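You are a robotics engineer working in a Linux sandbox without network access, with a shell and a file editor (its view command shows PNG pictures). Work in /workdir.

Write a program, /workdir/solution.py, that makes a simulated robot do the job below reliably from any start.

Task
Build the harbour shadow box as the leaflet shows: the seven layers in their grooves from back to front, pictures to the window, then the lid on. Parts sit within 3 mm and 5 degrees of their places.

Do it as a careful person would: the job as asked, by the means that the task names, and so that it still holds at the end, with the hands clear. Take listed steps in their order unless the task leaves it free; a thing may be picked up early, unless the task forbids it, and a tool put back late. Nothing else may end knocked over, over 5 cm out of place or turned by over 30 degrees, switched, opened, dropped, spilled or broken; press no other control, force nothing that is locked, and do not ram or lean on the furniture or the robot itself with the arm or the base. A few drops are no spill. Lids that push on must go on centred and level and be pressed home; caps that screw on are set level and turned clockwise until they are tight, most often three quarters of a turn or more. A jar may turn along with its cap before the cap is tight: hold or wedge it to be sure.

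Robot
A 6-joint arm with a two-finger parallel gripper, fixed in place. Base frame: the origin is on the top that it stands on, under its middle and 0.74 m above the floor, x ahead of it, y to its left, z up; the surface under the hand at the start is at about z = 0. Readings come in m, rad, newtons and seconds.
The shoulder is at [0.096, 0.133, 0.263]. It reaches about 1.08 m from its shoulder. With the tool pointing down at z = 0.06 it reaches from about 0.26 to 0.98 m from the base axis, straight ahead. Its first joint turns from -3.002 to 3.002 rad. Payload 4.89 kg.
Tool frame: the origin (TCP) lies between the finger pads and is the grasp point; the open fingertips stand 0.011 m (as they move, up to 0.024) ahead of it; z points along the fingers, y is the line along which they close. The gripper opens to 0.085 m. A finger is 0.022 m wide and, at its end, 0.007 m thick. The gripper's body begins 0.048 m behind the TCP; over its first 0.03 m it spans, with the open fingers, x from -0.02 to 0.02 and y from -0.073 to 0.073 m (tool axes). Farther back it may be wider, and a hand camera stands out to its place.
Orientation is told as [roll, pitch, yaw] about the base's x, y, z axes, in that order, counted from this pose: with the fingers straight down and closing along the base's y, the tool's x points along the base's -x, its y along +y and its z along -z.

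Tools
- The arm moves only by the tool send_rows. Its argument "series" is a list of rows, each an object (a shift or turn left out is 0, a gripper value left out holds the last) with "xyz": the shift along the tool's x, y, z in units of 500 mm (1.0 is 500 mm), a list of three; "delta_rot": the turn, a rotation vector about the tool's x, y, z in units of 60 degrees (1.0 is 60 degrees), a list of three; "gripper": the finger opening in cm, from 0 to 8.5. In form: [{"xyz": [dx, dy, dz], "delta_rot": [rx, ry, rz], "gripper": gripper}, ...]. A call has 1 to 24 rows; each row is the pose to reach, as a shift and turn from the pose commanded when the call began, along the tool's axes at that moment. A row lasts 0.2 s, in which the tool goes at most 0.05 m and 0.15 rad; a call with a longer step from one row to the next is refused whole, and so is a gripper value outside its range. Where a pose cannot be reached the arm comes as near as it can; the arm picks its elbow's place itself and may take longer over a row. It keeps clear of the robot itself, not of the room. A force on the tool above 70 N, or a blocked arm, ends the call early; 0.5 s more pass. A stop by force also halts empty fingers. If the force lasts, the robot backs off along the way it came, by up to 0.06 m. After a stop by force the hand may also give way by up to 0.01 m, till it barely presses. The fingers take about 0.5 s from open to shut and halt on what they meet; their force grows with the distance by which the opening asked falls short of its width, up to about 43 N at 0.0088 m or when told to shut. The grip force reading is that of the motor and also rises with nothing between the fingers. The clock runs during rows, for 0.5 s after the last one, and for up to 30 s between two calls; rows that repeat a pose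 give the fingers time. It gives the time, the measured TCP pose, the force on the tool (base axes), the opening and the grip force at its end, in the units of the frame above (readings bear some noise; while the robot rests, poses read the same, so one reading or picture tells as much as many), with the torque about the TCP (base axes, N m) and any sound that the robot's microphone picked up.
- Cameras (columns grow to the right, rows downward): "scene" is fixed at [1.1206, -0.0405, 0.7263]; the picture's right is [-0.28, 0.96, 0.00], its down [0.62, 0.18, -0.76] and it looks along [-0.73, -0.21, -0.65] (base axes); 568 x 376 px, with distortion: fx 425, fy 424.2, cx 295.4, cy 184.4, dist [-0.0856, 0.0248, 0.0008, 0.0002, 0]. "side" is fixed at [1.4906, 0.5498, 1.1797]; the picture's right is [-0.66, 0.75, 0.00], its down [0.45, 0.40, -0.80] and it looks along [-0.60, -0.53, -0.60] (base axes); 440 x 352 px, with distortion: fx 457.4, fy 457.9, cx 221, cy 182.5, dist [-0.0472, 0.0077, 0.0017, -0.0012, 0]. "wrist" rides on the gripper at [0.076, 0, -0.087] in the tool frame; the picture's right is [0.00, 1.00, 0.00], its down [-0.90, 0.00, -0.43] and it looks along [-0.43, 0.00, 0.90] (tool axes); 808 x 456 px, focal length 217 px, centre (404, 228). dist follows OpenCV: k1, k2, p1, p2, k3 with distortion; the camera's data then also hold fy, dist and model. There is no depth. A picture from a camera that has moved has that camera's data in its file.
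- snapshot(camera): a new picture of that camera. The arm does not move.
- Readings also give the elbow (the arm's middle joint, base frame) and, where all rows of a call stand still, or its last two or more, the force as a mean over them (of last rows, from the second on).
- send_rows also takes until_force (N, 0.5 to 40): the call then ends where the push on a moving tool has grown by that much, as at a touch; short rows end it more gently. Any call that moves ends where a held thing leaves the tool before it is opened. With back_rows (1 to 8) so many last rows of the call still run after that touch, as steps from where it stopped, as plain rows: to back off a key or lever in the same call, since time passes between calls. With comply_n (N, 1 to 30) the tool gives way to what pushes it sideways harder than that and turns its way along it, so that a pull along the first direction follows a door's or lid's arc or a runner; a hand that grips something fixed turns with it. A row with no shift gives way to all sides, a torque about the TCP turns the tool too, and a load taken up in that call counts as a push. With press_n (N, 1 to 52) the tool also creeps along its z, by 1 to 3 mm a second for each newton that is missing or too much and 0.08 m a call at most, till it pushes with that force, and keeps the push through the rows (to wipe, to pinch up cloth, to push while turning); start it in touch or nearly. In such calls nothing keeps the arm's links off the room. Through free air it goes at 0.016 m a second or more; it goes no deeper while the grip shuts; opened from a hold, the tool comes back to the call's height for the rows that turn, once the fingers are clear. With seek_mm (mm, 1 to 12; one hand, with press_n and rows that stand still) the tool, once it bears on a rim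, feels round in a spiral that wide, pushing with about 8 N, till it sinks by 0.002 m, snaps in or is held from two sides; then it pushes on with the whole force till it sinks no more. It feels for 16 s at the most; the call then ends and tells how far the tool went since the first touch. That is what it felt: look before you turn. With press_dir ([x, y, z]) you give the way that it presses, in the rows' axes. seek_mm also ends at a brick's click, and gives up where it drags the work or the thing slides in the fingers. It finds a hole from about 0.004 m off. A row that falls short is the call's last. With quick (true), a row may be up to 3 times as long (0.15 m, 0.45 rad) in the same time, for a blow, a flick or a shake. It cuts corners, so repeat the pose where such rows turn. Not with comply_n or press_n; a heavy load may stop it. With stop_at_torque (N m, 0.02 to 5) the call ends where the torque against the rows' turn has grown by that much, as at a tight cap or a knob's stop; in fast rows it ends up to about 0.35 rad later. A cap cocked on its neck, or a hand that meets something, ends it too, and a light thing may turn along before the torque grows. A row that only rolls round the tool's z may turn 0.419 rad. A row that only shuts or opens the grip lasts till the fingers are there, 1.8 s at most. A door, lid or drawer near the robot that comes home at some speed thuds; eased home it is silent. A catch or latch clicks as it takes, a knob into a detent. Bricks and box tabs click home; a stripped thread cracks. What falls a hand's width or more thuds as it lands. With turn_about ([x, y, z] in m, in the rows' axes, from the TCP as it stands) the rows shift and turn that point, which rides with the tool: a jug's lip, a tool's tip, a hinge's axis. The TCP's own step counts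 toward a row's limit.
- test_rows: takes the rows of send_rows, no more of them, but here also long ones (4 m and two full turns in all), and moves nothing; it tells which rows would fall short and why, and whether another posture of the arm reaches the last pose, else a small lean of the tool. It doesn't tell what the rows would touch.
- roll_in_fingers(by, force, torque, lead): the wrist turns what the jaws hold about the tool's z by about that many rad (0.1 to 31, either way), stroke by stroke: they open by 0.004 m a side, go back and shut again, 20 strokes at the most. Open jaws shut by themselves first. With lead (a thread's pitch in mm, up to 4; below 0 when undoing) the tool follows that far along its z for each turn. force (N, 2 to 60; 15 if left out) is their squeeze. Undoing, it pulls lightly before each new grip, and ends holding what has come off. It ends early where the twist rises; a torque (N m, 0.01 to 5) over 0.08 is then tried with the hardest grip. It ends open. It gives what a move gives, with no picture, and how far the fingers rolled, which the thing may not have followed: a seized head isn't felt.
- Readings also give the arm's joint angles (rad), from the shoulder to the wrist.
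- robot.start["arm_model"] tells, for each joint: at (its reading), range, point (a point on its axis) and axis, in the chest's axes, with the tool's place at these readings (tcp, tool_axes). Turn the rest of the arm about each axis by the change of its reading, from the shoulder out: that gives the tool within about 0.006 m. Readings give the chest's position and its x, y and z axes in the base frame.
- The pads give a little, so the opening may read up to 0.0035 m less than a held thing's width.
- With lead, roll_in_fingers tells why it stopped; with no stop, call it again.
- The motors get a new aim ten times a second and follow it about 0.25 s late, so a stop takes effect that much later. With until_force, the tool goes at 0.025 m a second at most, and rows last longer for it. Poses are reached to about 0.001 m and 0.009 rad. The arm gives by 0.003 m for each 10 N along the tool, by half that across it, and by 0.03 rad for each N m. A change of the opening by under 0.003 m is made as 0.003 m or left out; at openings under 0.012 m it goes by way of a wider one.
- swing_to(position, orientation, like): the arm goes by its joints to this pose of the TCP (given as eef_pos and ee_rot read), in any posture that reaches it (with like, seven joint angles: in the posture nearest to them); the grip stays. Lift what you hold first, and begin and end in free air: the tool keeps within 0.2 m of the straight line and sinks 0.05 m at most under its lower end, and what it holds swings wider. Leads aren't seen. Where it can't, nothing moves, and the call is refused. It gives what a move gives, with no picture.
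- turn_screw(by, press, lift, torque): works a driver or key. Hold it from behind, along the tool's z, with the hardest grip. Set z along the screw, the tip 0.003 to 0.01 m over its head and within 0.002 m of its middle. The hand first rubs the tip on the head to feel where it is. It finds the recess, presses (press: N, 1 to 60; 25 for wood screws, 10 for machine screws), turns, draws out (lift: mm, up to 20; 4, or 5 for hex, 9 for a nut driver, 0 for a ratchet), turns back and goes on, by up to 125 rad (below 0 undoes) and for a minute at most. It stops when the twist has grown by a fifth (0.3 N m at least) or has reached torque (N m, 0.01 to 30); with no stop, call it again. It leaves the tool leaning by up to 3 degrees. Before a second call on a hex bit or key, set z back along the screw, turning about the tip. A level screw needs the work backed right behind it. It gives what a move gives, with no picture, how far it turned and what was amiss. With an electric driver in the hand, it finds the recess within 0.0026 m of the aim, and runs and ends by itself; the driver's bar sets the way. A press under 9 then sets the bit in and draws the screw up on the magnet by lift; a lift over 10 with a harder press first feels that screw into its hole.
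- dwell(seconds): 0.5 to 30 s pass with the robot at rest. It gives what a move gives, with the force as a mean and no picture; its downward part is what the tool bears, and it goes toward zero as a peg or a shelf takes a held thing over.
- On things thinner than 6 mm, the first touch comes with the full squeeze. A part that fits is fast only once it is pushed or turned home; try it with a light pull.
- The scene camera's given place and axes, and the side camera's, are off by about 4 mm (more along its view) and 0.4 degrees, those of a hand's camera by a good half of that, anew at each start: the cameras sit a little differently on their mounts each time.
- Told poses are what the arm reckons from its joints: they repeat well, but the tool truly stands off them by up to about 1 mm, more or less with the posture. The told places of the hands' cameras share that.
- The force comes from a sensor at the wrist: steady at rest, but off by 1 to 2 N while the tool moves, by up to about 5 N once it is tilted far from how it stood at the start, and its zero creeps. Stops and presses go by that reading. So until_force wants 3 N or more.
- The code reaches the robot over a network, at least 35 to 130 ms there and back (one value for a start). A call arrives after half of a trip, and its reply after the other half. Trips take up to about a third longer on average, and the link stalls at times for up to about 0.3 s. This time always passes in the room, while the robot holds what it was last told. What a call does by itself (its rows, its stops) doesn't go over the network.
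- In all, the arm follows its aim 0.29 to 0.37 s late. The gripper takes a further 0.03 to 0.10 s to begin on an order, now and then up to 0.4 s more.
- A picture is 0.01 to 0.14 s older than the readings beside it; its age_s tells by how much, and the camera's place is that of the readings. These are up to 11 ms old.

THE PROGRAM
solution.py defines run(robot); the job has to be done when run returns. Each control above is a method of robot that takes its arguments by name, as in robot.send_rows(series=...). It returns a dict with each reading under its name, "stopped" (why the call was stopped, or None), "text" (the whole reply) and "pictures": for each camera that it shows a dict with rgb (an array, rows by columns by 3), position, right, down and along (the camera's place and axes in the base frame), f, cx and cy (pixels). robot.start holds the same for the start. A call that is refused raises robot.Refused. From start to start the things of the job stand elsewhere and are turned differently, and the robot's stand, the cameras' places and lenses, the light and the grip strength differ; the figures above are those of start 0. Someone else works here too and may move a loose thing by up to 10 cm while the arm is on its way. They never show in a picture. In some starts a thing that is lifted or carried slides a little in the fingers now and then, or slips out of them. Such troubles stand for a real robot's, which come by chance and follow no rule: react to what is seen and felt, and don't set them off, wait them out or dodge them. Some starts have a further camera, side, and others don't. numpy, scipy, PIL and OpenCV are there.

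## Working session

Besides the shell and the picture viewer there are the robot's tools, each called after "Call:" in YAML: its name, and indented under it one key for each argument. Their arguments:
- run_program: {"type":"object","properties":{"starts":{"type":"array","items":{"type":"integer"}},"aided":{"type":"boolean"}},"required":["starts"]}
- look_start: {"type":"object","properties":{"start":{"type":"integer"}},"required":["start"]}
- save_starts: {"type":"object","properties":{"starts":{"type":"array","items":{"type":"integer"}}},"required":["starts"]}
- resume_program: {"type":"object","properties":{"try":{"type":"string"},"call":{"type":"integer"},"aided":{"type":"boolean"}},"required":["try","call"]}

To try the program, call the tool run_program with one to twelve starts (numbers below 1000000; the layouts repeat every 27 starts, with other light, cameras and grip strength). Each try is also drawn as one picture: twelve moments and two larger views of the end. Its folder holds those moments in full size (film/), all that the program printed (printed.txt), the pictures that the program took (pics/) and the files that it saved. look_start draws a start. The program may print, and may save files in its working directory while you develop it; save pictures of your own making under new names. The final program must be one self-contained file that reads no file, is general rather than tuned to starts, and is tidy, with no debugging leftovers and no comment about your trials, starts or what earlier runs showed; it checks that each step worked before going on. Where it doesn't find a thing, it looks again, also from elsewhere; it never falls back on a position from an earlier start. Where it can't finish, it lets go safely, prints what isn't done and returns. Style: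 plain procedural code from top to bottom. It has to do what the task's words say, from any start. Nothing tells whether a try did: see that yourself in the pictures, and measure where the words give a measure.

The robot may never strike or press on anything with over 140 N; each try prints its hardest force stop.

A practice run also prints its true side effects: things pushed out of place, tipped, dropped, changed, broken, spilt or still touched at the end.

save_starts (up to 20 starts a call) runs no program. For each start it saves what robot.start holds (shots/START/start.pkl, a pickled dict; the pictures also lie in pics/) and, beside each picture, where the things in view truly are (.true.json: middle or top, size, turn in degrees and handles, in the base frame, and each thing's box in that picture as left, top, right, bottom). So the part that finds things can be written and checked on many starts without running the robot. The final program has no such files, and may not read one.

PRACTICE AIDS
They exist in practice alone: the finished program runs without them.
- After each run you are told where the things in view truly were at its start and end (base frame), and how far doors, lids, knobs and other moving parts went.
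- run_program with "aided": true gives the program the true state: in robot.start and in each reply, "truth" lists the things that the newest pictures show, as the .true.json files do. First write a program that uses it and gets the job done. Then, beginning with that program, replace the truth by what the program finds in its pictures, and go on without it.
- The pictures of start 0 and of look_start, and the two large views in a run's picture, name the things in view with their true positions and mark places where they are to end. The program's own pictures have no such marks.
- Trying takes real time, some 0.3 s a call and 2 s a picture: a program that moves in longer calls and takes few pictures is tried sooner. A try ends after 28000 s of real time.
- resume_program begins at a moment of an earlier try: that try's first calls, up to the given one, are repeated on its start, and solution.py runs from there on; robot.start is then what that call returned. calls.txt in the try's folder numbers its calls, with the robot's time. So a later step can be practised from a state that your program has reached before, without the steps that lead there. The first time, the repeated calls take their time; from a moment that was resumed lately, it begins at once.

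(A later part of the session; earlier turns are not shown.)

```bash
cd /workdir && wc -l src/*.py dev/*.py | tail -60 && cat src/10_head.py src/20_pictures.py
```

```text
   180 src/10_head.py
   288 src/20_pictures.py
   100 src/30_arm.py
   222 src/40_finding.py
    87 src/45_fallen_finding.py
   136 src/50_layers.py
   252 src/55_fallen.py
   108 src/60_lid.py
    28 src/90_run.py
    19 dev/cases.py
    71 dev/devnote.py
    16 dev/drops.py
    22 dev/e1.py
    25 dev/e2.py
    67 dev/e3.py
    14 dev/e4.py
    70 dev/e5.py
     4 dev/ed.py
    48 dev/lib.py
    58 dev/m1.py
    13 dev/odd.py
    33 dev/off.py
     3 dev/quiet.py
    14 dev/rep.py
    14 dev/t1.py
    12 dev/t10.py
    11 dev/t11.py
    13 dev/t12.py
    25 dev/t2.py
    18 dev/t20.py
     9 dev/t21.py
    23 dev/t22.py
    13 dev/t23.py
    11 dev/t24.py
    24 dev/t25.py
    19 dev/t26.py
     8 dev/t27.py
    19 dev/t28.py
     8 dev/t29.py
    13 dev/t3.py
    18 dev/t30.py
     8 dev/t31.py
    16 dev/t32.py
    16 dev/t4.py
     4 dev/t5.py
    21 dev/t6.py
    14 dev/t7.py
    13 dev/t8.py
    14 dev/t9.py
    30 dev/vis.py
    28 dev/x1.py
    12 dev/x2.py
    19 dev/x3.py
    10 dev/x4.py
    67 dev/x5.py
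     9 dev/x6.py
    42 dev/x7.py
  2459 total
"""Builds the harbour shadow box: seven layers into their grooves, back to front, then the lid.

Lengths are in metres, angles in radians. A pose is a pair (position, axes as columns).
A layer's axes are: along its width, out of its picture, up. The case's are: along its
length, out of its window, up, from the middle of its rim. The lid's start at its top face.
"""
from functools import partial
from itertools import product
from math import cos, sin
from types import SimpleNamespace

import cv2
import numpy as np
from scipy.optimize import least_squares, linear_sum_assignment
from scipy.spatial.transform import Rotation

# The layers in the leaflet's order, each with its paint as a share of the case's wood (R, G, B).
PAINTS = {
    "sun": (0.74, 0.73, 0.57),
    "cloud": (0.90, 0.99, 1.18),
    "cliff": (0.51, 0.55, 0.70),
    "boat": (0.28, 0.61, 0.74),
    "whale": (0.28, 0.46, 0.86),
    "surf": (0.41, 0.38, 0.76),
    "kelp": (0.33, 0.63, 0.54),
}
# The straight edges of each layer's opening that have room for a finger beside them: both ends (along the width, up), in mm.
OPENING_EDGES = {
    "sun": [],
    "cloud": [(-65, -4, -65, 20), (-20, 42, 8, 42), (65, 26, 65, -4)],
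    "cliff": [(-35, 42, 65, 42), (65, 42, 65, -20)],
    "boat": [(-65, -18, -65, 42), (-65, 42, 65, 42), (65, 42, 65, 0)],
    "whale": [(-65, -26, -65, 42), (-65, 42, 65, 42), (65, 42, 65, -26)],
    "surf": [(-65, -26, -65, 42), (-65, 42, 65, 42), (65, 42, 65, -26)],
    "kelp": [(-65, 15, -65, 42), (-65, 42, 65, 42), (65, 42, 65, 15)],
}
BARE_BACK = (0.51, 0.50, 0.50)

LAYER_WIDTH, LAYER_HEIGHT, LAYER_THICKNESS = 0.152, 0.114, 0.002
CASE_LENGTH, CASE_DEPTH, CASE_HEIGHT = 0.1772, 0.1110, 0.138
OPENING_LENGTH, OPENING_DEPTH = 0.1532, 0.0952
GROOVE_PITCH = 0.013
SEATED_TOP = -0.008              # a seated layer's top edge, from the rim
LID_TOP, LID_PLUG = 0.012, 0.006  # from the lid's underside
KNOB_HEIGHT = 0.024
MAT_THICKNESS = 0.009
STAND_SIZE = np.array([0.166, 0.016, 0.016])
LEAFLET_WIDTH, LEAFLET_HEIGHT, LEAFLET_SLOPE = 0.42, 0.297, 1.04

FINGERTIPS = 0.024               # ahead of the TCP with the fingers nearly shut
GRIP_DEPTH = 0.019               # of the fingertips below a layer's top edge
CAMERA_IN_TOOL = np.array([0.076, 0.0, -0.087])
HAND_IN_PICTURE = np.array([(340, 240), (315, 290), (260, 298), (85, 456),
                            (723, 456), (548, 298), (493, 290), (468, 240)])
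# The hand with its fingers ajar, in the tool's axes: points on the fingers, and balls (x, y, z, radius) for the rest.
AJAR = 0.024
FINGER_POINTS = np.array([(x, side * y, z) for side in (1, -1) for x in (-0.011, 0, 0.011)
                          for y, z in ((0.004, 0.024), (0.012, 0.024), (0.019, 0.024), (0.02, 0.018),
                                       (0.004, 0.012), (0.012, 0.012), (0.021, 0.012), (0.023, 0.004))])
HAND_BALLS = np.array([(x, side * y, z, radius) for side in (1, -1) for x in (-0.005, 0.005)
                       for y, z, radius in ((0.033, -0.012, 0.012), (0.042, -0.036, 0.014), (0.052, -0.062, 0.016))]
                      + [(0, 0, -z, 0.04) for z in (0.09, 0.125, 0.16, 0.2, 0.25)]
                      + [(0, 0, -0.04, 0.021), (-0.038, 0, -0.088, 0.022), (0.055, 0, -0.11, 0.01), (0.083, 0, -0.097, 0.022)])
BASE_PLATE = (np.array([0.0, 0.0, 0.086]), np.eye(3), np.array([0.152, 0.217, 0.018]))   # the robot's own

CLEAR_HEIGHT = 0.21              # of the TCP, with empty fingers above everything on the mat
LOOK_HEIGHT = 0.33
TURNING_HEIGHT = 0.26            # of a held layer's middle, at which it can be turned any way
ELBOW_LIMIT = -0.06              # its least x
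ENTRY_SWING = 0.26               # a layer's yaw as it dips into the opening
LID_LEANS = (0.44, 0.55, 0.65)   # of the tool, so that the wrist keeps off the robot's own base

UP = np.array([0.0, 0.0, 1.0])
ORIGIN = np.zeros(3), np.eye(3)
FLIPS = np.array([np.diag(signs) for signs in ((1, 1, 1), (1, -1, -1), (-1, 1, -1), (-1, -1, 1))], float)
FINGERS_DOWN = np.diag([-1.0, 1.0, -1.0])


class GiveUp(Exception):
    """The job cannot be taken any further."""


# ---------------------------------------------------------------- geometry

def turn(vector):
    return Rotation.from_rotvec(vector).as_matrix()


def turn_between(start, end):
    return Rotation.from_matrix(end @ start.T).as_rotvec()


def unit(vector):
    return vector / np.maximum(np.linalg.norm(vector, axis=-1, keepdims=True), 1e-12)


def yaw_of(axes):
    return np.arctan2(axes[1, 0], axes[0, 0])


def placed(pose, points):
    return pose[0] + np.asarray(points, float) @ pose[1].T


def chained(first, second):
    """A pose that is given in the axes of the first, in the axes that the first is given in."""
    return placed(first, second[0]), first[1] @ second[1]


def inverse(pose):
    return -pose[0] @ pose[1], pose[1].T


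def raised(pose, height):
    return pose[0] + UP * height, pose[1]


def at_height(pose, height):
    return raised(pose, height - pose[0][2])


def tool_axes(yaw, lean=0.0):
    return turn(UP * yaw) @ turn([0, lean, 0]) @ FINGERS_DOWN


def nudged(pose, change):
    """The pose shifted along and turned about its own axes."""
    return pose[0] + pose[1] @ change[:3], pose[1] @ turn(change[3:6])


def rectangle(length, depth):
    """The four sides of a level rectangle, as pairs of ends."""
    corners = np.array([[-1, -1, 0], [1, -1, 0], [1, 1, 0], [-1, 1, 0]]) * [length / 2, depth / 2, 0]
    return np.stack([corners, np.roll(corners, -1, axis=0)], axis=1)


def spread(lines, count, margin=0.04):
    """Evenly spaced points on each line."""
    share = np.linspace(margin, 1 - margin, count)[:, None]
    return lines[..., :1, :] * (1 - share) + lines[..., 1:, :] * share


def case_box(case):
    return case[0] - UP * CASE_HEIGHT / 2, case[1], np.array([CASE_LENGTH, CASE_DEPTH, CASE_HEIGHT]) / 2


def layer_box(layer, thickness=LAYER_THICKNESS):
    return *layer, np.array([LAYER_WIDTH, thickness, LAYER_HEIGHT]) / 2


def gap_to(points, box):
    """How far each point lies outside the box (middle, axes, half sizes); negative inside."""
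    beyond = np.abs((points - box[0]) @ box[1]) - box[2]
    return np.linalg.norm(np.maximum(beyond, 0), axis=-1) + np.minimum(beyond.max(axis=-1), 0)


def hidden(eye, points, box):
    """Whether the box (middle, axes, half sizes) lies between the eye and each point."""
    middle, axes, half = box
    start = (eye - middle) @ axes
    step = (points - eye) @ axes + 1e-9
    low, high = (-half - start) / step, (half - start) / step
    enter, leave = np.minimum(low, high).max(-1), np.maximum(low, high).min(-1)
    return (enter < leave) & (enter < 0.98) & (leave > 0)


RIM_LINES = np.concatenate([rectangle(CASE_LENGTH, CASE_DEPTH), rectangle(OPENING_LENGTH, OPENING_DEPTH)])
LID_LINES = rectangle(CASE_LENGTH, CASE_DEPTH)
LEAFLET_LINES = rectangle(LEAFLET_WIDTH, LEAFLET_HEIGHT)
LAYER_LINES = rectangle(LAYER_WIDTH, LAYER_HEIGHT)[:, :, [0, 2, 1]]      # bottom, side, top, side
LAYER_OUTWARD = unit(LAYER_LINES.mean(axis=1))


def layer_edges(name=None):
    """The straight edges of a layer, the four of its outline first, and the way in which each cut face looks."""
    inner = np.insert(np.reshape(OPENING_EDGES.get(name, []), (-1, 2, 2)) / 1000, 1, 0, axis=2)
    lines = np.concatenate([LAYER_LINES, inner])
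    return lines, np.cross([0, 1, 0], unit(lines[:, 1] - lines[:, 0]))


# ---------------------------------------------------------------- pictures

def slopes_of(image):
    """The products xx, xy and yy of the image's slopes, summed over its colours."""
    soft = cv2.GaussianBlur(image.astype(np.float32), (0, 0), 0.7)
    across = cv2.Sobel(soft, cv2.CV_32F, 1, 0, scale=1 / 8)
    down = cv2.Sobel(soft, cv2.CV_32F, 0, 1, scale=1 / 8)
    return np.dstack([(across * across).sum(2), (across * down).sum(2), (down * down).sum(2)])


def make_view(picture, on_hand, mount):
    """A picture with its camera's pose, its slopes and the part of it that the hand leaves free."""
    rgb = np.ascontiguousarray(picture["rgb"], np.uint8)
    free = np.ones(rgb.shape[:2], np.uint8)
    if on_hand:
        cv2.fillPoly(free, [HAND_IN_PICTURE.astype(np.int32)], 0)
    free[:2] = free[-2:] = free[:, :2] = free[:, -2:] = 0
    told = np.array(picture["position"], float), np.stack([picture[k] for k in ("right", "down", "along")], axis=1)
    return SimpleNamespace(rgb=rgb, slopes=slopes_of(rgb), free=free, told=told,
                           pose=nudged(told, mount) if on_hand else told,
                           focal=np.array([picture["f"], picture.get("fy", picture["f"])]),
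                           centre=np.array([picture["cx"], picture["cy"]]) - 0.5, dist=picture.get("dist"))


def project(view, points, pose=None):
    eye, axes = pose or view.pose
    local = (points - eye) @ axes
    flat = local[..., :2] / np.maximum(local[..., 2:], 1e-4)
    if view.dist is not None:
        k1, k2, p1, p2, k3 = view.dist
        x, y = np.moveaxis(np.clip(flat, -1.2, 1.2), -1, 0)
        r2 = x * x + y * y
        gain = 1 + r2 * (k1 + r2 * (k2 + r2 * k3))
        flat = np.stack([x * gain + 2 * p1 * x * y + p2 * (r2 + 2 * x * x),
                         y * gain + 2 * p2 * x * y + p1 * (r2 + 2 * y * y)], axis=-1)
    return view.centre + view.focal * flat


def read(image, pixels):
    """The image's values at any array of pixel places; zero outside it."""
    flat = np.clip(pixels.reshape(-1, 2), -9, 9999).astype(np.float32)
    padded = np.pad(flat, ((0, 512 - len(flat) % 512), (0, 0))).reshape(-1, 512, 2)
    values = cv2.remap(image, padded, None, cv2.INTER_LINEAR).astype(np.float32)
    return values.reshape((-1,) + image.shape[2:])[:len(flat)].reshape(pixels.shape[:-1] + image.shape[2:])


def in_sight(view, points, boxes=()):
    seen = read(view.free, project(view, points)) > 0
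    for box in boxes:
        seen &= ~hidden(view.pose[0], points, box)
    return seen


def slope_along(slopes, x, y):
    return np.sqrt(np.maximum(slopes[..., 0] * x * x + 2 * slopes[..., 1] * x * y + slopes[..., 2] * y * y, 0))


def edge_strength(slopes, along):
    """From 0 to 1: how clearly an edge runs in this direction of the picture."""
    x, y = along[..., 0], along[..., 1]
    contrast = slope_along(slopes, y, -x) - 1.5 * slope_along(slopes, x, y)
    contrast = np.maximum(contrast - 1, 0)
    return contrast / (contrast + 8)


def plane_grid(middle, half_size, height, cell):
    steps = np.arange(-half_size, half_size, cell)
    x, y = np.meshgrid(middle[0] + steps, middle[1] + steps)
    return np.stack([x, y, np.full_like(x, height)], axis=-1)


def is_green(colours):
    red, green, blue = np.moveaxis(colours, -1, 0)
    return (green > 1.1 * red + 4) & (blue > red) & (green > 0.93 * blue) & (green < 1.35 * blue)


def is_blue(colours):
    red, green, blue = np.moveaxis(colours, -1, 0)
    return (blue > 1.3 * red + 5) & (blue > 1.3 * green + 5)


def sweep_plane(views, middle, half_size, height, lines, count, boxes=()):
    """Level poses at this height at which the views agree best on edges along the given lines."""
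    cell = 0.002
    grid = plane_grid(middle, half_size, height, cell).astype(np.float32)
    maps = []
    for view in views:
        pixels = project(view, grid).astype(np.float32)
        seen = in_sight(view, grid, boxes) & (unit(view.pose[0] - grid)[..., 2] > 0.5)
        slopes = read(cv2.GaussianBlur(view.slopes, (0, 0), 0.8), pixels[seen])
        maps.append((seen, slopes, np.gradient(pixels, axis=1)[seen], np.gradient(pixels, axis=0)[seen]))
    votes = sum(seen.astype(np.float32) for seen, *_ in maps)
    crosswise = (np.abs(lines[:, 0, 1] - lines[:, 1, 1]) > 1e-6).astype(int)
    reach = int(np.linalg.norm(lines, axis=-1).max() / cell) + 2
    best, best_angle = np.zeros_like(votes), np.zeros_like(votes)
    for first in np.radians(np.arange(0, 90, 1.5)):
        angles = float(first), float(first) + np.pi / 2
        strengths = np.zeros((2,) + votes.shape, np.float32)
        for strength, angle in zip(strengths, angles):
            for seen, slopes, per_x, per_y in maps:
                strength[seen] += np.sqrt(edge_strength(slopes, unit(per_x * cos(angle) + per_y * sin(angle))))
        strengths = (strengths / (votes + 0.3)) ** 2 * (votes > 1)
        for k, angle in enumerate(angles):
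            score = 0
            for across in set(crosswise):
                spots = spread(lines[crosswise == across], 120, 0).reshape(-1, 3) @ turn(UP * angle).T
                kernel = np.zeros((2 * reach + 1, 2 * reach + 1), np.float32)
                np.add.at(kernel, tuple(np.rint(spots[:, 1::-1].T / cell).astype(int) + reach), 1 / (120 * len(lines)))
                score = score + cv2.filter2D(strengths[k ^ across], -1, kernel, borderType=cv2.BORDER_CONSTANT)
            best_angle[score > best] = angle
            best = np.maximum(best, score)
    found = []
    for _ in range(count):
        at = np.unravel_index(best.argmax(), best.shape)
        pose = grid[at].astype(float), turn(UP * best_angle[at])
        found.append(pose)
        near = np.abs(placed(inverse(pose), grid))
        best[(near[..., 0] < 0.04) & (near[..., 1] < 0.008)] = 0
    return found


def softened(views, width):
    return [SimpleNamespace(**{**vars(view), "slopes": cv2.GaussianBlur(view.slopes, (0, 0), width)}) for view in views]


def outline_score(views, lines, boxes=(), count=12):
    """From 0 to 1, for each set of lines: how well the views show edges along them."""
    points = spread(lines, count)
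    total = in_view = 0
    for view in views:
        pixels, seen = project(view, points), in_sight(view, points, boxes)
        strength = edge_strength(read(view.slopes, pixels), unit(pixels[..., -1:, :] - pixels[..., :1, :]))
        total, in_view = total + (strength * seen).sum(axis=(-1, -2)), in_view + seen.sum(axis=(-1, -2))
    return total / np.maximum(in_view, 3 * count)


def find_edge_points(view, lines, twins, reach, boxes):
    """For points along each line, the pixel nearby at which the picture has that edge.

    A twin is a second edge that runs beside its line, like the two borders of a layer's cut face.
    """
    points = spread(lines, 24)
    pixels, beside = project(view, points), project(view, spread(twins, 24))
    along = np.broadcast_to(unit(pixels[:, -1:] - pixels[:, :1]), pixels.shape)
    normal = along[..., ::-1] * [1, -1]
    offsets = np.arange(-reach, reach + 0.01, 0.25)
    probes = offsets[:, None] * normal[:, :, None]
    seen = in_sight(view, points, boxes)
    strength = sum(weight * edge_strength(read(view.slopes, at[:, :, None] + probes), along[:, :, None])
                   for weight, at in ((0.6, pixels), (0.4, beside))) * seen[..., None]
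    shared = cv2.blur(strength.transpose(1, 0, 2).reshape(24, -1), (1, 7)).reshape(24, len(lines), -1)
    strength = np.sqrt(strength * shared.transpose(1, 0, 2)) * (1 - 0.25 * (offsets / reach) ** 2)
    peak = np.clip(strength.argmax(-1), 1, len(offsets) - 2)
    before, top, after = (np.take_along_axis(strength, peak[..., None] + k, -1)[..., 0] for k in (-1, 0, 1))
    good = (top > 0.12) & (top >= before) & (top >= after)
    shift = offsets[peak] + 0.125 * (after - before) / np.maximum(2 * top - before - after, 1e-6)
    return np.nonzero(good)[0], (pixels + shift[..., None] * normal)[good], seen.sum()


def line_misses(view, lines, index, pixels, pose=None):
    ends = project(view, lines, pose)[index]
    return ((pixels - ends[:, 0]) * unit(ends[:, 1] - ends[:, 0])[:, ::-1] * [1, -1]).sum(-1)


def fit_pose(views, pose, model, slack, reaches, boxes=()):
    """Fits a thing's edges to the views. Gives its pose and the share of its edges that was seen there.

    model(pose, eye) gives the lines and their twins in the thing's own axes; slack is how far
    each of the six coordinates is expected to be off.
    """
    slack = np.asarray(slack, float)
    change = np.zeros(6)
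    for reach in reaches:
        now = nudged(pose, change * slack)
        shapes = [model(now, view.pose[0]) for view in views]
        found = [find_edge_points(view, placed(now, lines), placed(now, twins), reach, boxes)
                 for view, (lines, twins) in zip(views, shapes)]

        def misses(change):
            trial = nudged(pose, change * slack)
            return np.concatenate([line_misses(view, placed(trial, lines), index, pixels)
                                   for view, (lines, _), (index, pixels, _) in zip(views, shapes, found)] + [change])

        fit = least_squares(misses, change, loss="cauchy", f_scale=max(0.4, reach / 5), max_nfev=15)
        change = fit.x
    return nudged(pose, change * slack), (np.abs(fit.fun[:-6]) < 0.8).sum() / max(sum(f[2] for f in found), 30)


def rim_model(pose, eye):
    return RIM_LINES, RIM_LINES


def lid_model(pose, eye):
    """The lid's outline as seen from the eye, and the border of its top face."""
    shows = ((placed(inverse(pose), eye) - LID_LINES[:, 0]) * LID_LINES.mean(axis=1)).sum(-1) > 0
    return LID_LINES - shows[:, None, None] * UP * (LID_TOP - LID_PLUG), LID_LINES


def layer_model(pose, eye, name=None):
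    """A layer's edges as seen from the eye, and the other border of those cut faces that show."""
    lines, outward = layer_edges(name)
    local = (eye - pose[0]) @ pose[1]
    near = np.array([0, np.copysign(LAYER_THICKNESS / 2, local[1]), 0])
    shows = ((local - lines[:, 0]) * outward).sum(-1) > 0
    return lines + np.where(shows, -1, 1)[:, None, None] * near, lines + near


def standing_model(pose, eye):
    """As layer_model, without the foot that a stand hides."""
    foot = [-1, -1, 0.025 - LAYER_HEIGHT / 2]
    return tuple(np.maximum(lines[1:], foot) for lines in layer_model(pose, eye))


def best_shift(view, lines, axes):
    """The small shift within a plane that lays the lines best over the view's edges."""
    shifts = plane_grid((0, 0), 0.012, 0.0, 0.0007).reshape(-1, 3) @ axes.T
    pixels = project(view, spread(lines, 16) + shifts[:, None, None])
    along = unit(pixels[:, :, -1:] - pixels[:, :, :1])
    strength = edge_strength(read(view.slopes, pixels), along) * read(view.free, pixels)
    return shifts[strength.sum(axis=(1, 2)).argmax()]


def calibrate(views, case):
    """Fits the hand camera's error on its mount together with the case's pose."""
    slack = np.array([0.003] * 3 + [0.005] * 3 + [0.01, 0.01, 0.01, 1e-6, 1e-6, 0.05])
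    change = np.zeros(12)
    for reach in (3, 2.5, 1.5, 1.5):
        found = []
        for view in views:
            lines = placed(nudged(case, (change * slack)[6:]), RIM_LINES)
            if reach > 2:
                lines = lines + best_shift(view, lines, case[1])
            found.append(find_edge_points(view, lines, lines, reach, ()))

        def misses(change):
            mount, shift = np.split(change * slack, 2)
            lines = placed(nudged(case, shift), RIM_LINES)
            return np.concatenate([line_misses(view, lines, index, pixels, nudged(view.told, mount))
                                   for view, (index, pixels, _) in zip(views, found)] + [change])

        fit = least_squares(misses, change, loss="soft_l1", f_scale=reach / 4, max_nfev=40)
        change = fit.x
        for view in views:
            view.pose = nudged(view.told, (change * slack)[:6])
    share = (np.abs(fit.fun[:-12]) < 0.8).sum() / max(sum(f[2] for f in found), 30)
    return (change * slack)[:6], nudged(case, (change * slack)[6:]), share


def colours_at(views, points, boxes=()):
    return np.concatenate([read(view.rgb, project(view, points))[in_sight(view, points, boxes)] for view in views])


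def stripe_end(view, inner, outer, normal):
    """Where a layer's top edge, seen edge on, ends on the way from inner to outer."""
    points = spread(np.array([inner, outer]), 200, 0)
    pixels = project(view, points)
    width = project(view, points + normal * LAYER_THICKNESS) - pixels
    aside = width / 2 + 1.8 * unit(width)
    tries = [[read(view.rgb, pixels + slip * unit(width) + k * aside) for k in (0, -1, 1)]
             for slip in np.arange(-2, 2.1, 0.5)]
    contrasts = [np.minimum(*np.linalg.norm(own - np.array(sides), axis=2))[:110].mean() for own, *sides in tries]
    if max(contrasts) < 8:
        return None
    own = tries[np.argmax(contrasts)][0]
    end = 40
    for _ in range(5):
        paint = np.median(own[max(end - 60, 0):end - 8], axis=0)
        gain = np.clip(own @ paint / (paint @ paint), 0.88, 1.15)
        unlike = np.linalg.norm(own - gain[:, None] * paint, axis=1) / (8 + 0.06 * np.linalg.norm(paint))
        end = max(int(np.cumsum(np.maximum(1 - unlike, -1)).argmax()), 20)
    return points[end] if 20 < end < 195 else None


def measure_held(view, layer):
    """How far a held layer lies from this pose along its width and height; None where its ends don't show."""
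    eye = placed(inverse(layer), view.pose[0])
    near = np.copysign(LAYER_WIDTH / 2, eye[0])
    corners, across = [], []
    for x, inside in ((near, 0.024), (-near, 0.032)):
        inner, outer = placed(layer, [[x - d * np.sign(x), 0, LAYER_HEIGHT / 2] for d in (inside, -0.012)])
        end = stripe_end(view, inner, outer, layer[1][:, 1])
        if end is None:
            return None
        ray = (end - view.pose[0]) @ layer[1]
        corners.append([x - eye[0], LAYER_HEIGHT / 2 - eye[2]])
        across.append([ray[2], -ray[0]])
    along, up = np.linalg.solve(across, -(np.array(across) * corners).sum(1))
    return np.array([along, 0, up])
```

```bash
cd /workdir && cat src/30_arm.py src/40_finding.py
```

```text
# ---------------------------------------------------------------- the arm

def tool_pose(job):
    return (np.array(job.reply["eef_pos"], float),
            Rotation.from_euler("xyz", job.reply["ee_rot"]).as_matrix() @ FINGERS_DOWN)


def rows_for(job, poses, grip=None):
    position, axes = job.aim
    rows, last = [], np.zeros(3)
    for place, turned in poses:
        short_way = turn_between(axes, turned) @ axes
        last = min(short_way, short_way - 2 * np.pi * unit(short_way), key=lambda way: np.linalg.norm(way - last))
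        rows.append({"xyz": list((place - position) @ axes / 0.5), "delta_rot": list(last / (np.pi / 3))})
    return rows if grip is None else [dict(row, gripper=100 * grip) for row in rows]


def move(job, *path, grip=None, step=0.04, turn_step=0.13, rests=0, **options):
    """Takes the tool through the poses. Gives None, or what ended it early: "touch", "slip" or "reach"."""
    poses, last = [], job.aim
    for pose in path:
        shift, rotation = pose[0] - last[0], turn_between(last[1], pose[1])
        count = int(max(np.linalg.norm(shift) / step, np.linalg.norm(rotation) / turn_step)) + 1
        poses += [(last[0] + shift * k / count, turn(rotation * k / count) @ last[1]) for k in range(1, count + 1)]
        last = pose
    poses += [last] * rests
    for first in range(0, len(poses), 24):
        part = poses[first:first + 24]
        job.reply = job.robot.send_rows(series=rows_for(job, part, grip), **options)
        position, axes = tool_pose(job)
        if job.reply["stopped"] or "out of reach" in job.reply["text"]:
            job.aim = position, axes
            return "reach" if not job.reply["stopped"] else "slip" if "left the tool" in job.reply["stopped"] else "touch"
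        job.aim = part[-1]
    if path and not options:
        job.aim = (last[0] + 0.3 * (position - last[0]), turn(0.2 * turn_between(last[1], axes)) @ last[1])
    return None


def set_grip(job, opening):
    move(job, grip=opening, rests=3)
    return job.reply["gripper_width"]


def in_reach(job, *poses):
    try:
        return "fall short" not in job.robot.test_rows(series=rows_for(job, poses))["text"]
    except job.robot.Refused:
        return False


def joint_places(job, pose):
    """Where the arm's joints would be with the tool at this pose, from the shoulder to the wrist."""
    model = {key: np.array(value) for key, value in job.robot.start["arm_model"].items()}

    def forward(angles):
        frame, places = (np.array(job.robot.start["chest position"]), np.array(job.robot.start["chest axes"]).T), []
        for point, rotation in zip(model["point"], turn(model["axis"] * (angles - model["at"])[:, None])):
            places.append(placed(frame, point))
            frame = chained(frame, (point - rotation @ point, rotation))
        return np.array(places), chained(frame, (model["tcp"], model["tool_axes"].T))

    def misses(angles):
        position, axes = forward(angles)[1]
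        return np.concatenate([position - pose[0], 0.2 * (axes - pose[1]).ravel(), 0.002 * (angles - model["at"])])

    return forward(least_squares(misses, model["at"], ftol=1e-3, xtol=1e-3).x)[0]


def elbow_is_clear(job, pose):
    """Whether the elbow stays over the robot's own base, and so off whatever stands behind it."""
    return joint_places(job, pose)[3, 0] > ELBOW_LIMIT


def wrist_yaw(axes):
    """The tool's yaw, counted within the range that the wrist can turn through."""
    turned = axes @ FINGERS_DOWN
    return (np.arctan2(turned[1, 0] - turned[0, 1], turned[0, 0] + turned[1, 1]) + 4.0) % (2 * np.pi) - 4.0


def way_to(job, pose, height):
    """Up to the height, across, and down to the pose."""
    start, end = (at_height(p, max(p[0][2], height)) for p in (job.aim, pose))
    path = [start, end, pose]
    swing = wrist_yaw(end[1]) - wrist_yaw(start[1])
    if abs(swing) > 2.5:
        path.insert(1, ((start[0] + end[0]) / 2, tool_axes(wrist_yaw(start[1]) + swing / 2)))
    return [p for p, before in zip(path, [job.aim] + path)
            if np.linalg.norm(p[0] - before[0]) > 1e-4 or np.linalg.norm(turn_between(before[1], p[1])) > 1e-3]


def snapshot(job, camera="wrist"):
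    return make_view(job.robot.snapshot(camera=camera)["pictures"][camera], camera == "wrist", job.mount)


def look_from(job, position, axes):
    move(job, *way_to(job, (position, axes), CLEAR_HEIGHT), rests=1)
    return SimpleNamespace(**vars(snapshot(job)), tool=(position, axes))


# ---------------------------------------------------------------- finding the things

def find_mat(views):
    """The green mat as a pose and its half sizes, or None."""
    grid = plane_grid((0.3, 0), 0.9, MAT_THICKNESS, 0.005)
    seen = [in_sight(view, grid, [BASE_PLATE]) & (unit(view.pose[0] - grid)[..., 2] > 0.35) for view in views]
    green = sum(is_green(read(cv2.blur(view.rgb, (3, 3)), project(view, grid))) & there for view, there in zip(views, seen))
    mask = cv2.morphologyEx((green > 0.4 * sum(seen)).astype(np.uint8), cv2.MORPH_OPEN, np.ones((3, 3)))
    count, labels, sizes, _ = cv2.connectedComponentsWithStats(cv2.morphologyEx(mask, cv2.MORPH_CLOSE, np.ones((21, 21))))
    if count < 2 or sizes[1:, cv2.CC_STAT_AREA].max() < 600:
        return None
    spots = grid[(labels == 1 + sizes[1:, cv2.CC_STAT_AREA].argmax()) & (mask > 0)]
    middle, size, angle = cv2.minAreaRect(spots[:, :2].astype(np.float32))
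    yaw = (np.radians(angle + 90 * (size[1] > size[0])) + np.pi / 2) % np.pi - np.pi / 2
    return (np.array([*middle, MAT_THICKNESS]), turn(UP * yaw)), np.array([max(size), min(size)]) / 2


def look_over(job, pose, along, across, height):
    """Views from a grid of places over the pose, row by row; near the robot, from farther out and leaning in."""
    views = []
    for spot in placed(pose, [(x, y, 0) for k, x in enumerate(along) for y in across[::(-1) ** k]]):
        tool = at_height((spot, tool_axes(yaw_of(pose[1]))), height)
        for outward in np.arange(0.03, 0.3, 0.03):
            if elbow_is_clear(job, tool):
                views.append(look_from(job, *tool))
                break
            tool = at_height((spot + [outward, 0, 0], tool_axes(yaw_of(pose[1]), 0.35)), height)
    return views


def window_side(views, case):
    """Positive where the mat shows through the case's front wall, negative where through its back wall."""
    shares = []
    for side in (1, -1):
        wall = np.array([[x, side * OPENING_DEPTH / 2, -z] for x in np.linspace(-0.05, 0.05, 11)
                         for z in np.linspace(0.035, 0.095, 11)])
        green = []
        for view in views:
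            eye = placed(inverse(case), view.pose[0])
            at_rim = wall + (eye - wall) * wall[:, 2:] / (wall[:, 2:] - eye[2])
            inside = (np.abs(at_rim[:, :2]) < [OPENING_LENGTH / 2 - 0.008, OPENING_DEPTH / 2 - 0.006]).all(axis=1)
            if inside.any():
                green += list(is_green(colours_at([view], placed(case, wall[inside]))))
        shares.append(np.mean(green) if green else 0.0)
    return shares[0] - shares[1]


def find_case(job):
    """Finds the mat and the case on it, and uses the case's rim to calibrate the hand camera."""
    fixed = [camera for camera in ("scene", "side") if camera in job.robot.start["pictures"]]
    views = []
    for attempt in range(3):
        overview = [snapshot(job, camera) for camera in fixed[attempt:attempt + 1]] or views or [snapshot(job)]
        mat = find_mat(overview)
        if mat is None:
            views += look_over(job, (np.zeros(3), np.eye(3)), (0.45, 0.7), (-0.35, 0, 0.35), 0.42)
            mat = find_mat(views)
        if mat is None:
            continue
        fresh = look_over(job, mat[0], (-0.08, 0.14 + 0.05 * attempt), (-0.08, 0.1), LOOK_HEIGHT + 0.02 * attempt)
        views += fresh
        guesses = sweep_plane(fresh, mat[0][0], 0.36, MAT_THICKNESS + CASE_HEIGHT, RIM_LINES, 3, [BASE_PLATE])
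        case, share = max((fit_pose(fresh, guess, rim_model, [0.01, 0.01, 0.01, 1e-5, 1e-5, 0.05], (4, 2.5, 1.5))
                           for guess in guesses), key=lambda fit: fit[1])
        note("case first", case[0], yaw_of(case[1]), share)
        if share < 0.6:
            continue
        yaw = (yaw_of(case[1]) + np.pi / 2) % np.pi - np.pi / 2
        for swing, lean, back, height in ((-np.pi / 2, 0, 0.06, 0.24), (0, 0, 0.04, 0.26),
                                          (np.pi / 2, 0, 0.06, 0.24), (0, 0.45, 0.06, 0.23)):
            spot = case[0] + turn(UP * (yaw + swing)) @ [back, 0, 0]
            fresh.append(look_from(job, *at_height((spot, tool_axes(yaw + swing, lean)), height)))
        mount, case, share = calibrate(fresh, case)
        note("calibrated", mount * 1000, case[0], yaw_of(case[1]), share)
        if share < 0.8:
            continue
        job.mount, job.mat = mount, find_mat(fresh + overview) or mat
        views = survey(job)
        job.mat = find_mat(views) or job.mat
        side = window_side(fresh + views, case)
        note("window", side, "mat", job.mat[0][0], job.mat[1])
        if abs(side) > 0.15:
            job.case = case if side > 0 else (case[0], case[1] @ turn(UP * np.pi))
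            job.wood = np.median(colours_at(fresh, placed(case, spread(RIM_LINES[:4] + RIM_LINES[4:], 20) / 2)), axis=0)
            return views
    raise GiveUp("the case was not found")


def case_has_shifted(job, view):
    """Checks the case's place in the view, and finds it anew if it isn't there."""
    case, share = fit_pose([view], job.case, rim_model, [0.002, 0.002, 1e-5, 1e-5, 1e-5, 0.01], (4, 2, 1.5))
    note("case check", (case[0] - job.case[0]) * 1000, share)
    if share > 0.7 and np.linalg.norm(case[0] - job.case[0]) < 0.002:
        return False
    job.searches += 1
    if job.searches > 6:
        raise GiveUp("the case does not stay in its place")
    axes = job.case[1] @ turn(UP * np.pi * (job.case[1][0, 0] < 0))
    views = look_over(job, (job.case[0], axes), (0.03, 0.1), (-0.06, 0.06), 0.31)
    guesses = [guess for lift in (0, 0.008) for guess in sweep_plane(views, job.case[0], 0.22, job.case[0][2] + lift, RIM_LINES, 2)]
    case, share = max((fit_pose(views, guess, rim_model, [0.005, 0.005, 0.005, 0.03, 0.03, 0.03], (4, 2.5, 1.5))
                       for guess in guesses), key=lambda fit: fit[1])
    note("case anew", case[0], turn_between(job.case[1], case[1]), share)
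    if share < 0.7:
        raise GiveUp("the case was lost from sight")
    job.case = case[0], case[1] @ turn(UP * np.pi * (case[1][:, 0] @ job.case[1][:, 0] < 0))
    return True


def survey(job, shift=0.0):
    """Views of the whole mat from above."""
    pose, half = job.mat
    along = np.array([0.2 - half[0], 0.06, half[0] - 0.07]) + shift
    return look_over(job, pose, along, np.array([-half[1] - 0.02, 0, half[1] + 0.06]) + shift, LOOK_HEIGHT)


def obstacles(job):
    return [BASE_PLATE, case_box(job.case)]


def colour_gap(colour, paint, by_brightness=0.45):
    """How unlike two colours are, going mostly by their hue."""
    ratio = np.log(np.maximum(colour, 0.02) / paint)
    return np.hypot(np.linalg.norm(ratio - ratio.mean()), by_brightness * ratio.mean())


def face_colours(job, views, layer):
    """The colours of the top bar's front and back, as a share of the case's wood; None for an unseen side."""
    colours = []
    for side in (1, -1):
        points = placed(layer, [[x, side * LAYER_THICKNESS / 2, LAYER_HEIGHT / 2 - z]
                                for x in np.linspace(-0.06, 0.06, 25) for z in (0.005, 0.007)])
        facing = [view for view in views if side * unit(view.pose[0] - points[25]) @ layer[1][:, 1] > 0.22]
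        samples = colours_at(facing, points, obstacles(job)) if facing else []
        colours.append(np.median(samples, axis=0) / job.wood if len(samples) > 15 else None)
    return colours


def paint_gap(front, back, name):
    return (0.5 if front is None else colour_gap(front, PAINTS[name])) + \
           (0.15 if back is None else 0.5 * colour_gap(back, BARE_BACK))


def find_standing_layers(job, views, names):
    """Poses of those of the named layers that the views show upright on the mat."""
    mat, half = job.mat
    top = job.case[0][2] - CASE_HEIGHT + LAYER_HEIGHT
    fits = []
    for guess in sweep_plane(views, mat[0], half[0] + 0.08, top, rectangle(LAYER_WIDTH, 0)[:1], 28, obstacles(job)):
        if (np.abs(placed(inverse(mat), guess[0])[:2]) < half).all():
            fits.append(fit_pose(views, raised(guess, -LAYER_HEIGHT / 2), standing_model,
                                 [0.01, 0.004, 0.0005, 0.03, 0.002, 0.03], (6, 3, 1.5), obstacles(job)))
    layers, costs = [], []
    for pose, share in sorted(fits, key=lambda fit: -fit[1]):
        if share > 0.55 and all(np.linalg.norm(pose[0] - other[0][0]) > 0.025 for other in layers):
            front, back = face_colours(job, views, pose)
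            note("standing", pose[0], yaw_of(pose[1]), share, front, back)
            layers.append((pose, (pose[0], pose[1] @ turn(UP * np.pi))))
            costs.append([[paint_gap(*sides, name) + 0.5 * (1 - share) for sides in ((front, back), (back, front))]
                          for name in names])
    if not layers:
        return {}
    costs = np.array(costs)
    pairs = zip(*linear_sum_assignment(np.minimum(costs.min(axis=2), 0.6)))
    note(np.round(costs.min(axis=2), 2))
    return {names[n]: layers[k][costs[k, n].argmin()] for k, n in pairs if costs[k, n].min() < 0.6}


def knob_shows(views, lid, boxes):
    points = placed(lid, [[x, y, KNOB_HEIGHT] for x in (-0.006, 0, 0.006) for y in (-0.006, 0, 0.006)])
    colours = colours_at(views, points, boxes)
    return len(colours) > 0 and is_blue(colours).mean() > 0.7


def find_lid(job, views):
    """The lid's pose, found by its blue knob and its outline, or None."""
    boxes = obstacles(job)
    knobs = []
    for height in np.arange(0.03, 0.19, 0.01):
        grid = plane_grid(job.mat[0][0], job.mat[1][0] + 0.14, height, 0.005)
        seen = [in_sight(view, grid, boxes) for view in views]
        blue = sum(is_blue(read(view.rgb, project(view, grid))) & there for view, there in zip(views, seen))
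        share = (blue / (sum(seen) + 0.7)) ** 2
        score = cv2.blur(share, (4, 4)) - 2 * cv2.blur(share, (15, 15))
        peaks = (score > 0.15) & (score == cv2.dilate(score, np.ones((9, 9))))
        knobs += zip(score[peaks], grid[peaks])
    tried, fits, soft = [], [], softened(views, 1.5)
    for _, knob in sorted(knobs, key=lambda knob: -knob[0]):
        if len(tried) == 5 or any(np.linalg.norm(knob - other) < 0.025 for other in tried):
            continue
        tried.append(knob)
        for drop in (0.01, 0.017, 0.024):
            poses = [(knob - UP * drop, turn(UP * yaw)) for yaw in np.arange(0, np.pi, 0.04)]
            guess = poses[outline_score(soft, np.array([placed(pose, LID_LINES) for pose in poses]), boxes).argmax()]
            lid, share = fit_pose(views, guess, lid_model, [0.005, 0.005, 0.006, 0.1, 0.1, 0.05], (7, 4, 2.5, 1.5), boxes)
            note("lid", knob, lid[0], yaw_of(lid[1]), share)
            if share > 0.5 and knob_shows(views, lid, boxes):
                fits.append((lid, share))
    return max(fits, key=lambda fit: fit[1])[0] if fits else None


def find_leaflet(job, views):
    """The pose of the sheet that leans beside the mat."""
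    mat, half = job.mat
    feet = [chained(mat, (np.array([x, side * (half[1] + gap), 0]), turn(UP * np.pi * (side < 0)) @ turn([LEAFLET_SLOPE, 0, 0])))
            for side in (1, -1) for x in np.arange(-0.15, 0.15, 0.004) for gap in np.arange(0.004, 0.06, 0.004)]
    guesses = [(placed(foot, [0, LEAFLET_HEIGHT / 2, 0]), foot[1]) for foot in feet]
    scores = outline_score(softened(views, 1.5), np.array([placed(guess, LEAFLET_LINES) for guess in guesses]), obstacles(job))
    return fit_pose(views, guesses[scores.argmax()], lambda pose, eye: (LEAFLET_LINES, LEAFLET_LINES),
                    [0.01, 0.01, 0.01, 0.03, 0.03, 0.03], (6, 3, 1.5), obstacles(job))[0]


def find_parts(job, views):
    """Finds the other things, and keeps the views to tell later what has changed."""
    job.layers = find_standing_layers(job, views, job.todo[:-1])
    job.homes = dict(job.layers)
    job.lid = find_lid(job, views)
    job.leaflet = find_leaflet(job, views)
    note("leaflet", job.leaflet[0], yaw_of(job.leaflet[1]))
    job.first_views = [SimpleNamespace(**{**vars(view), "slopes": None}) for view in views]
```

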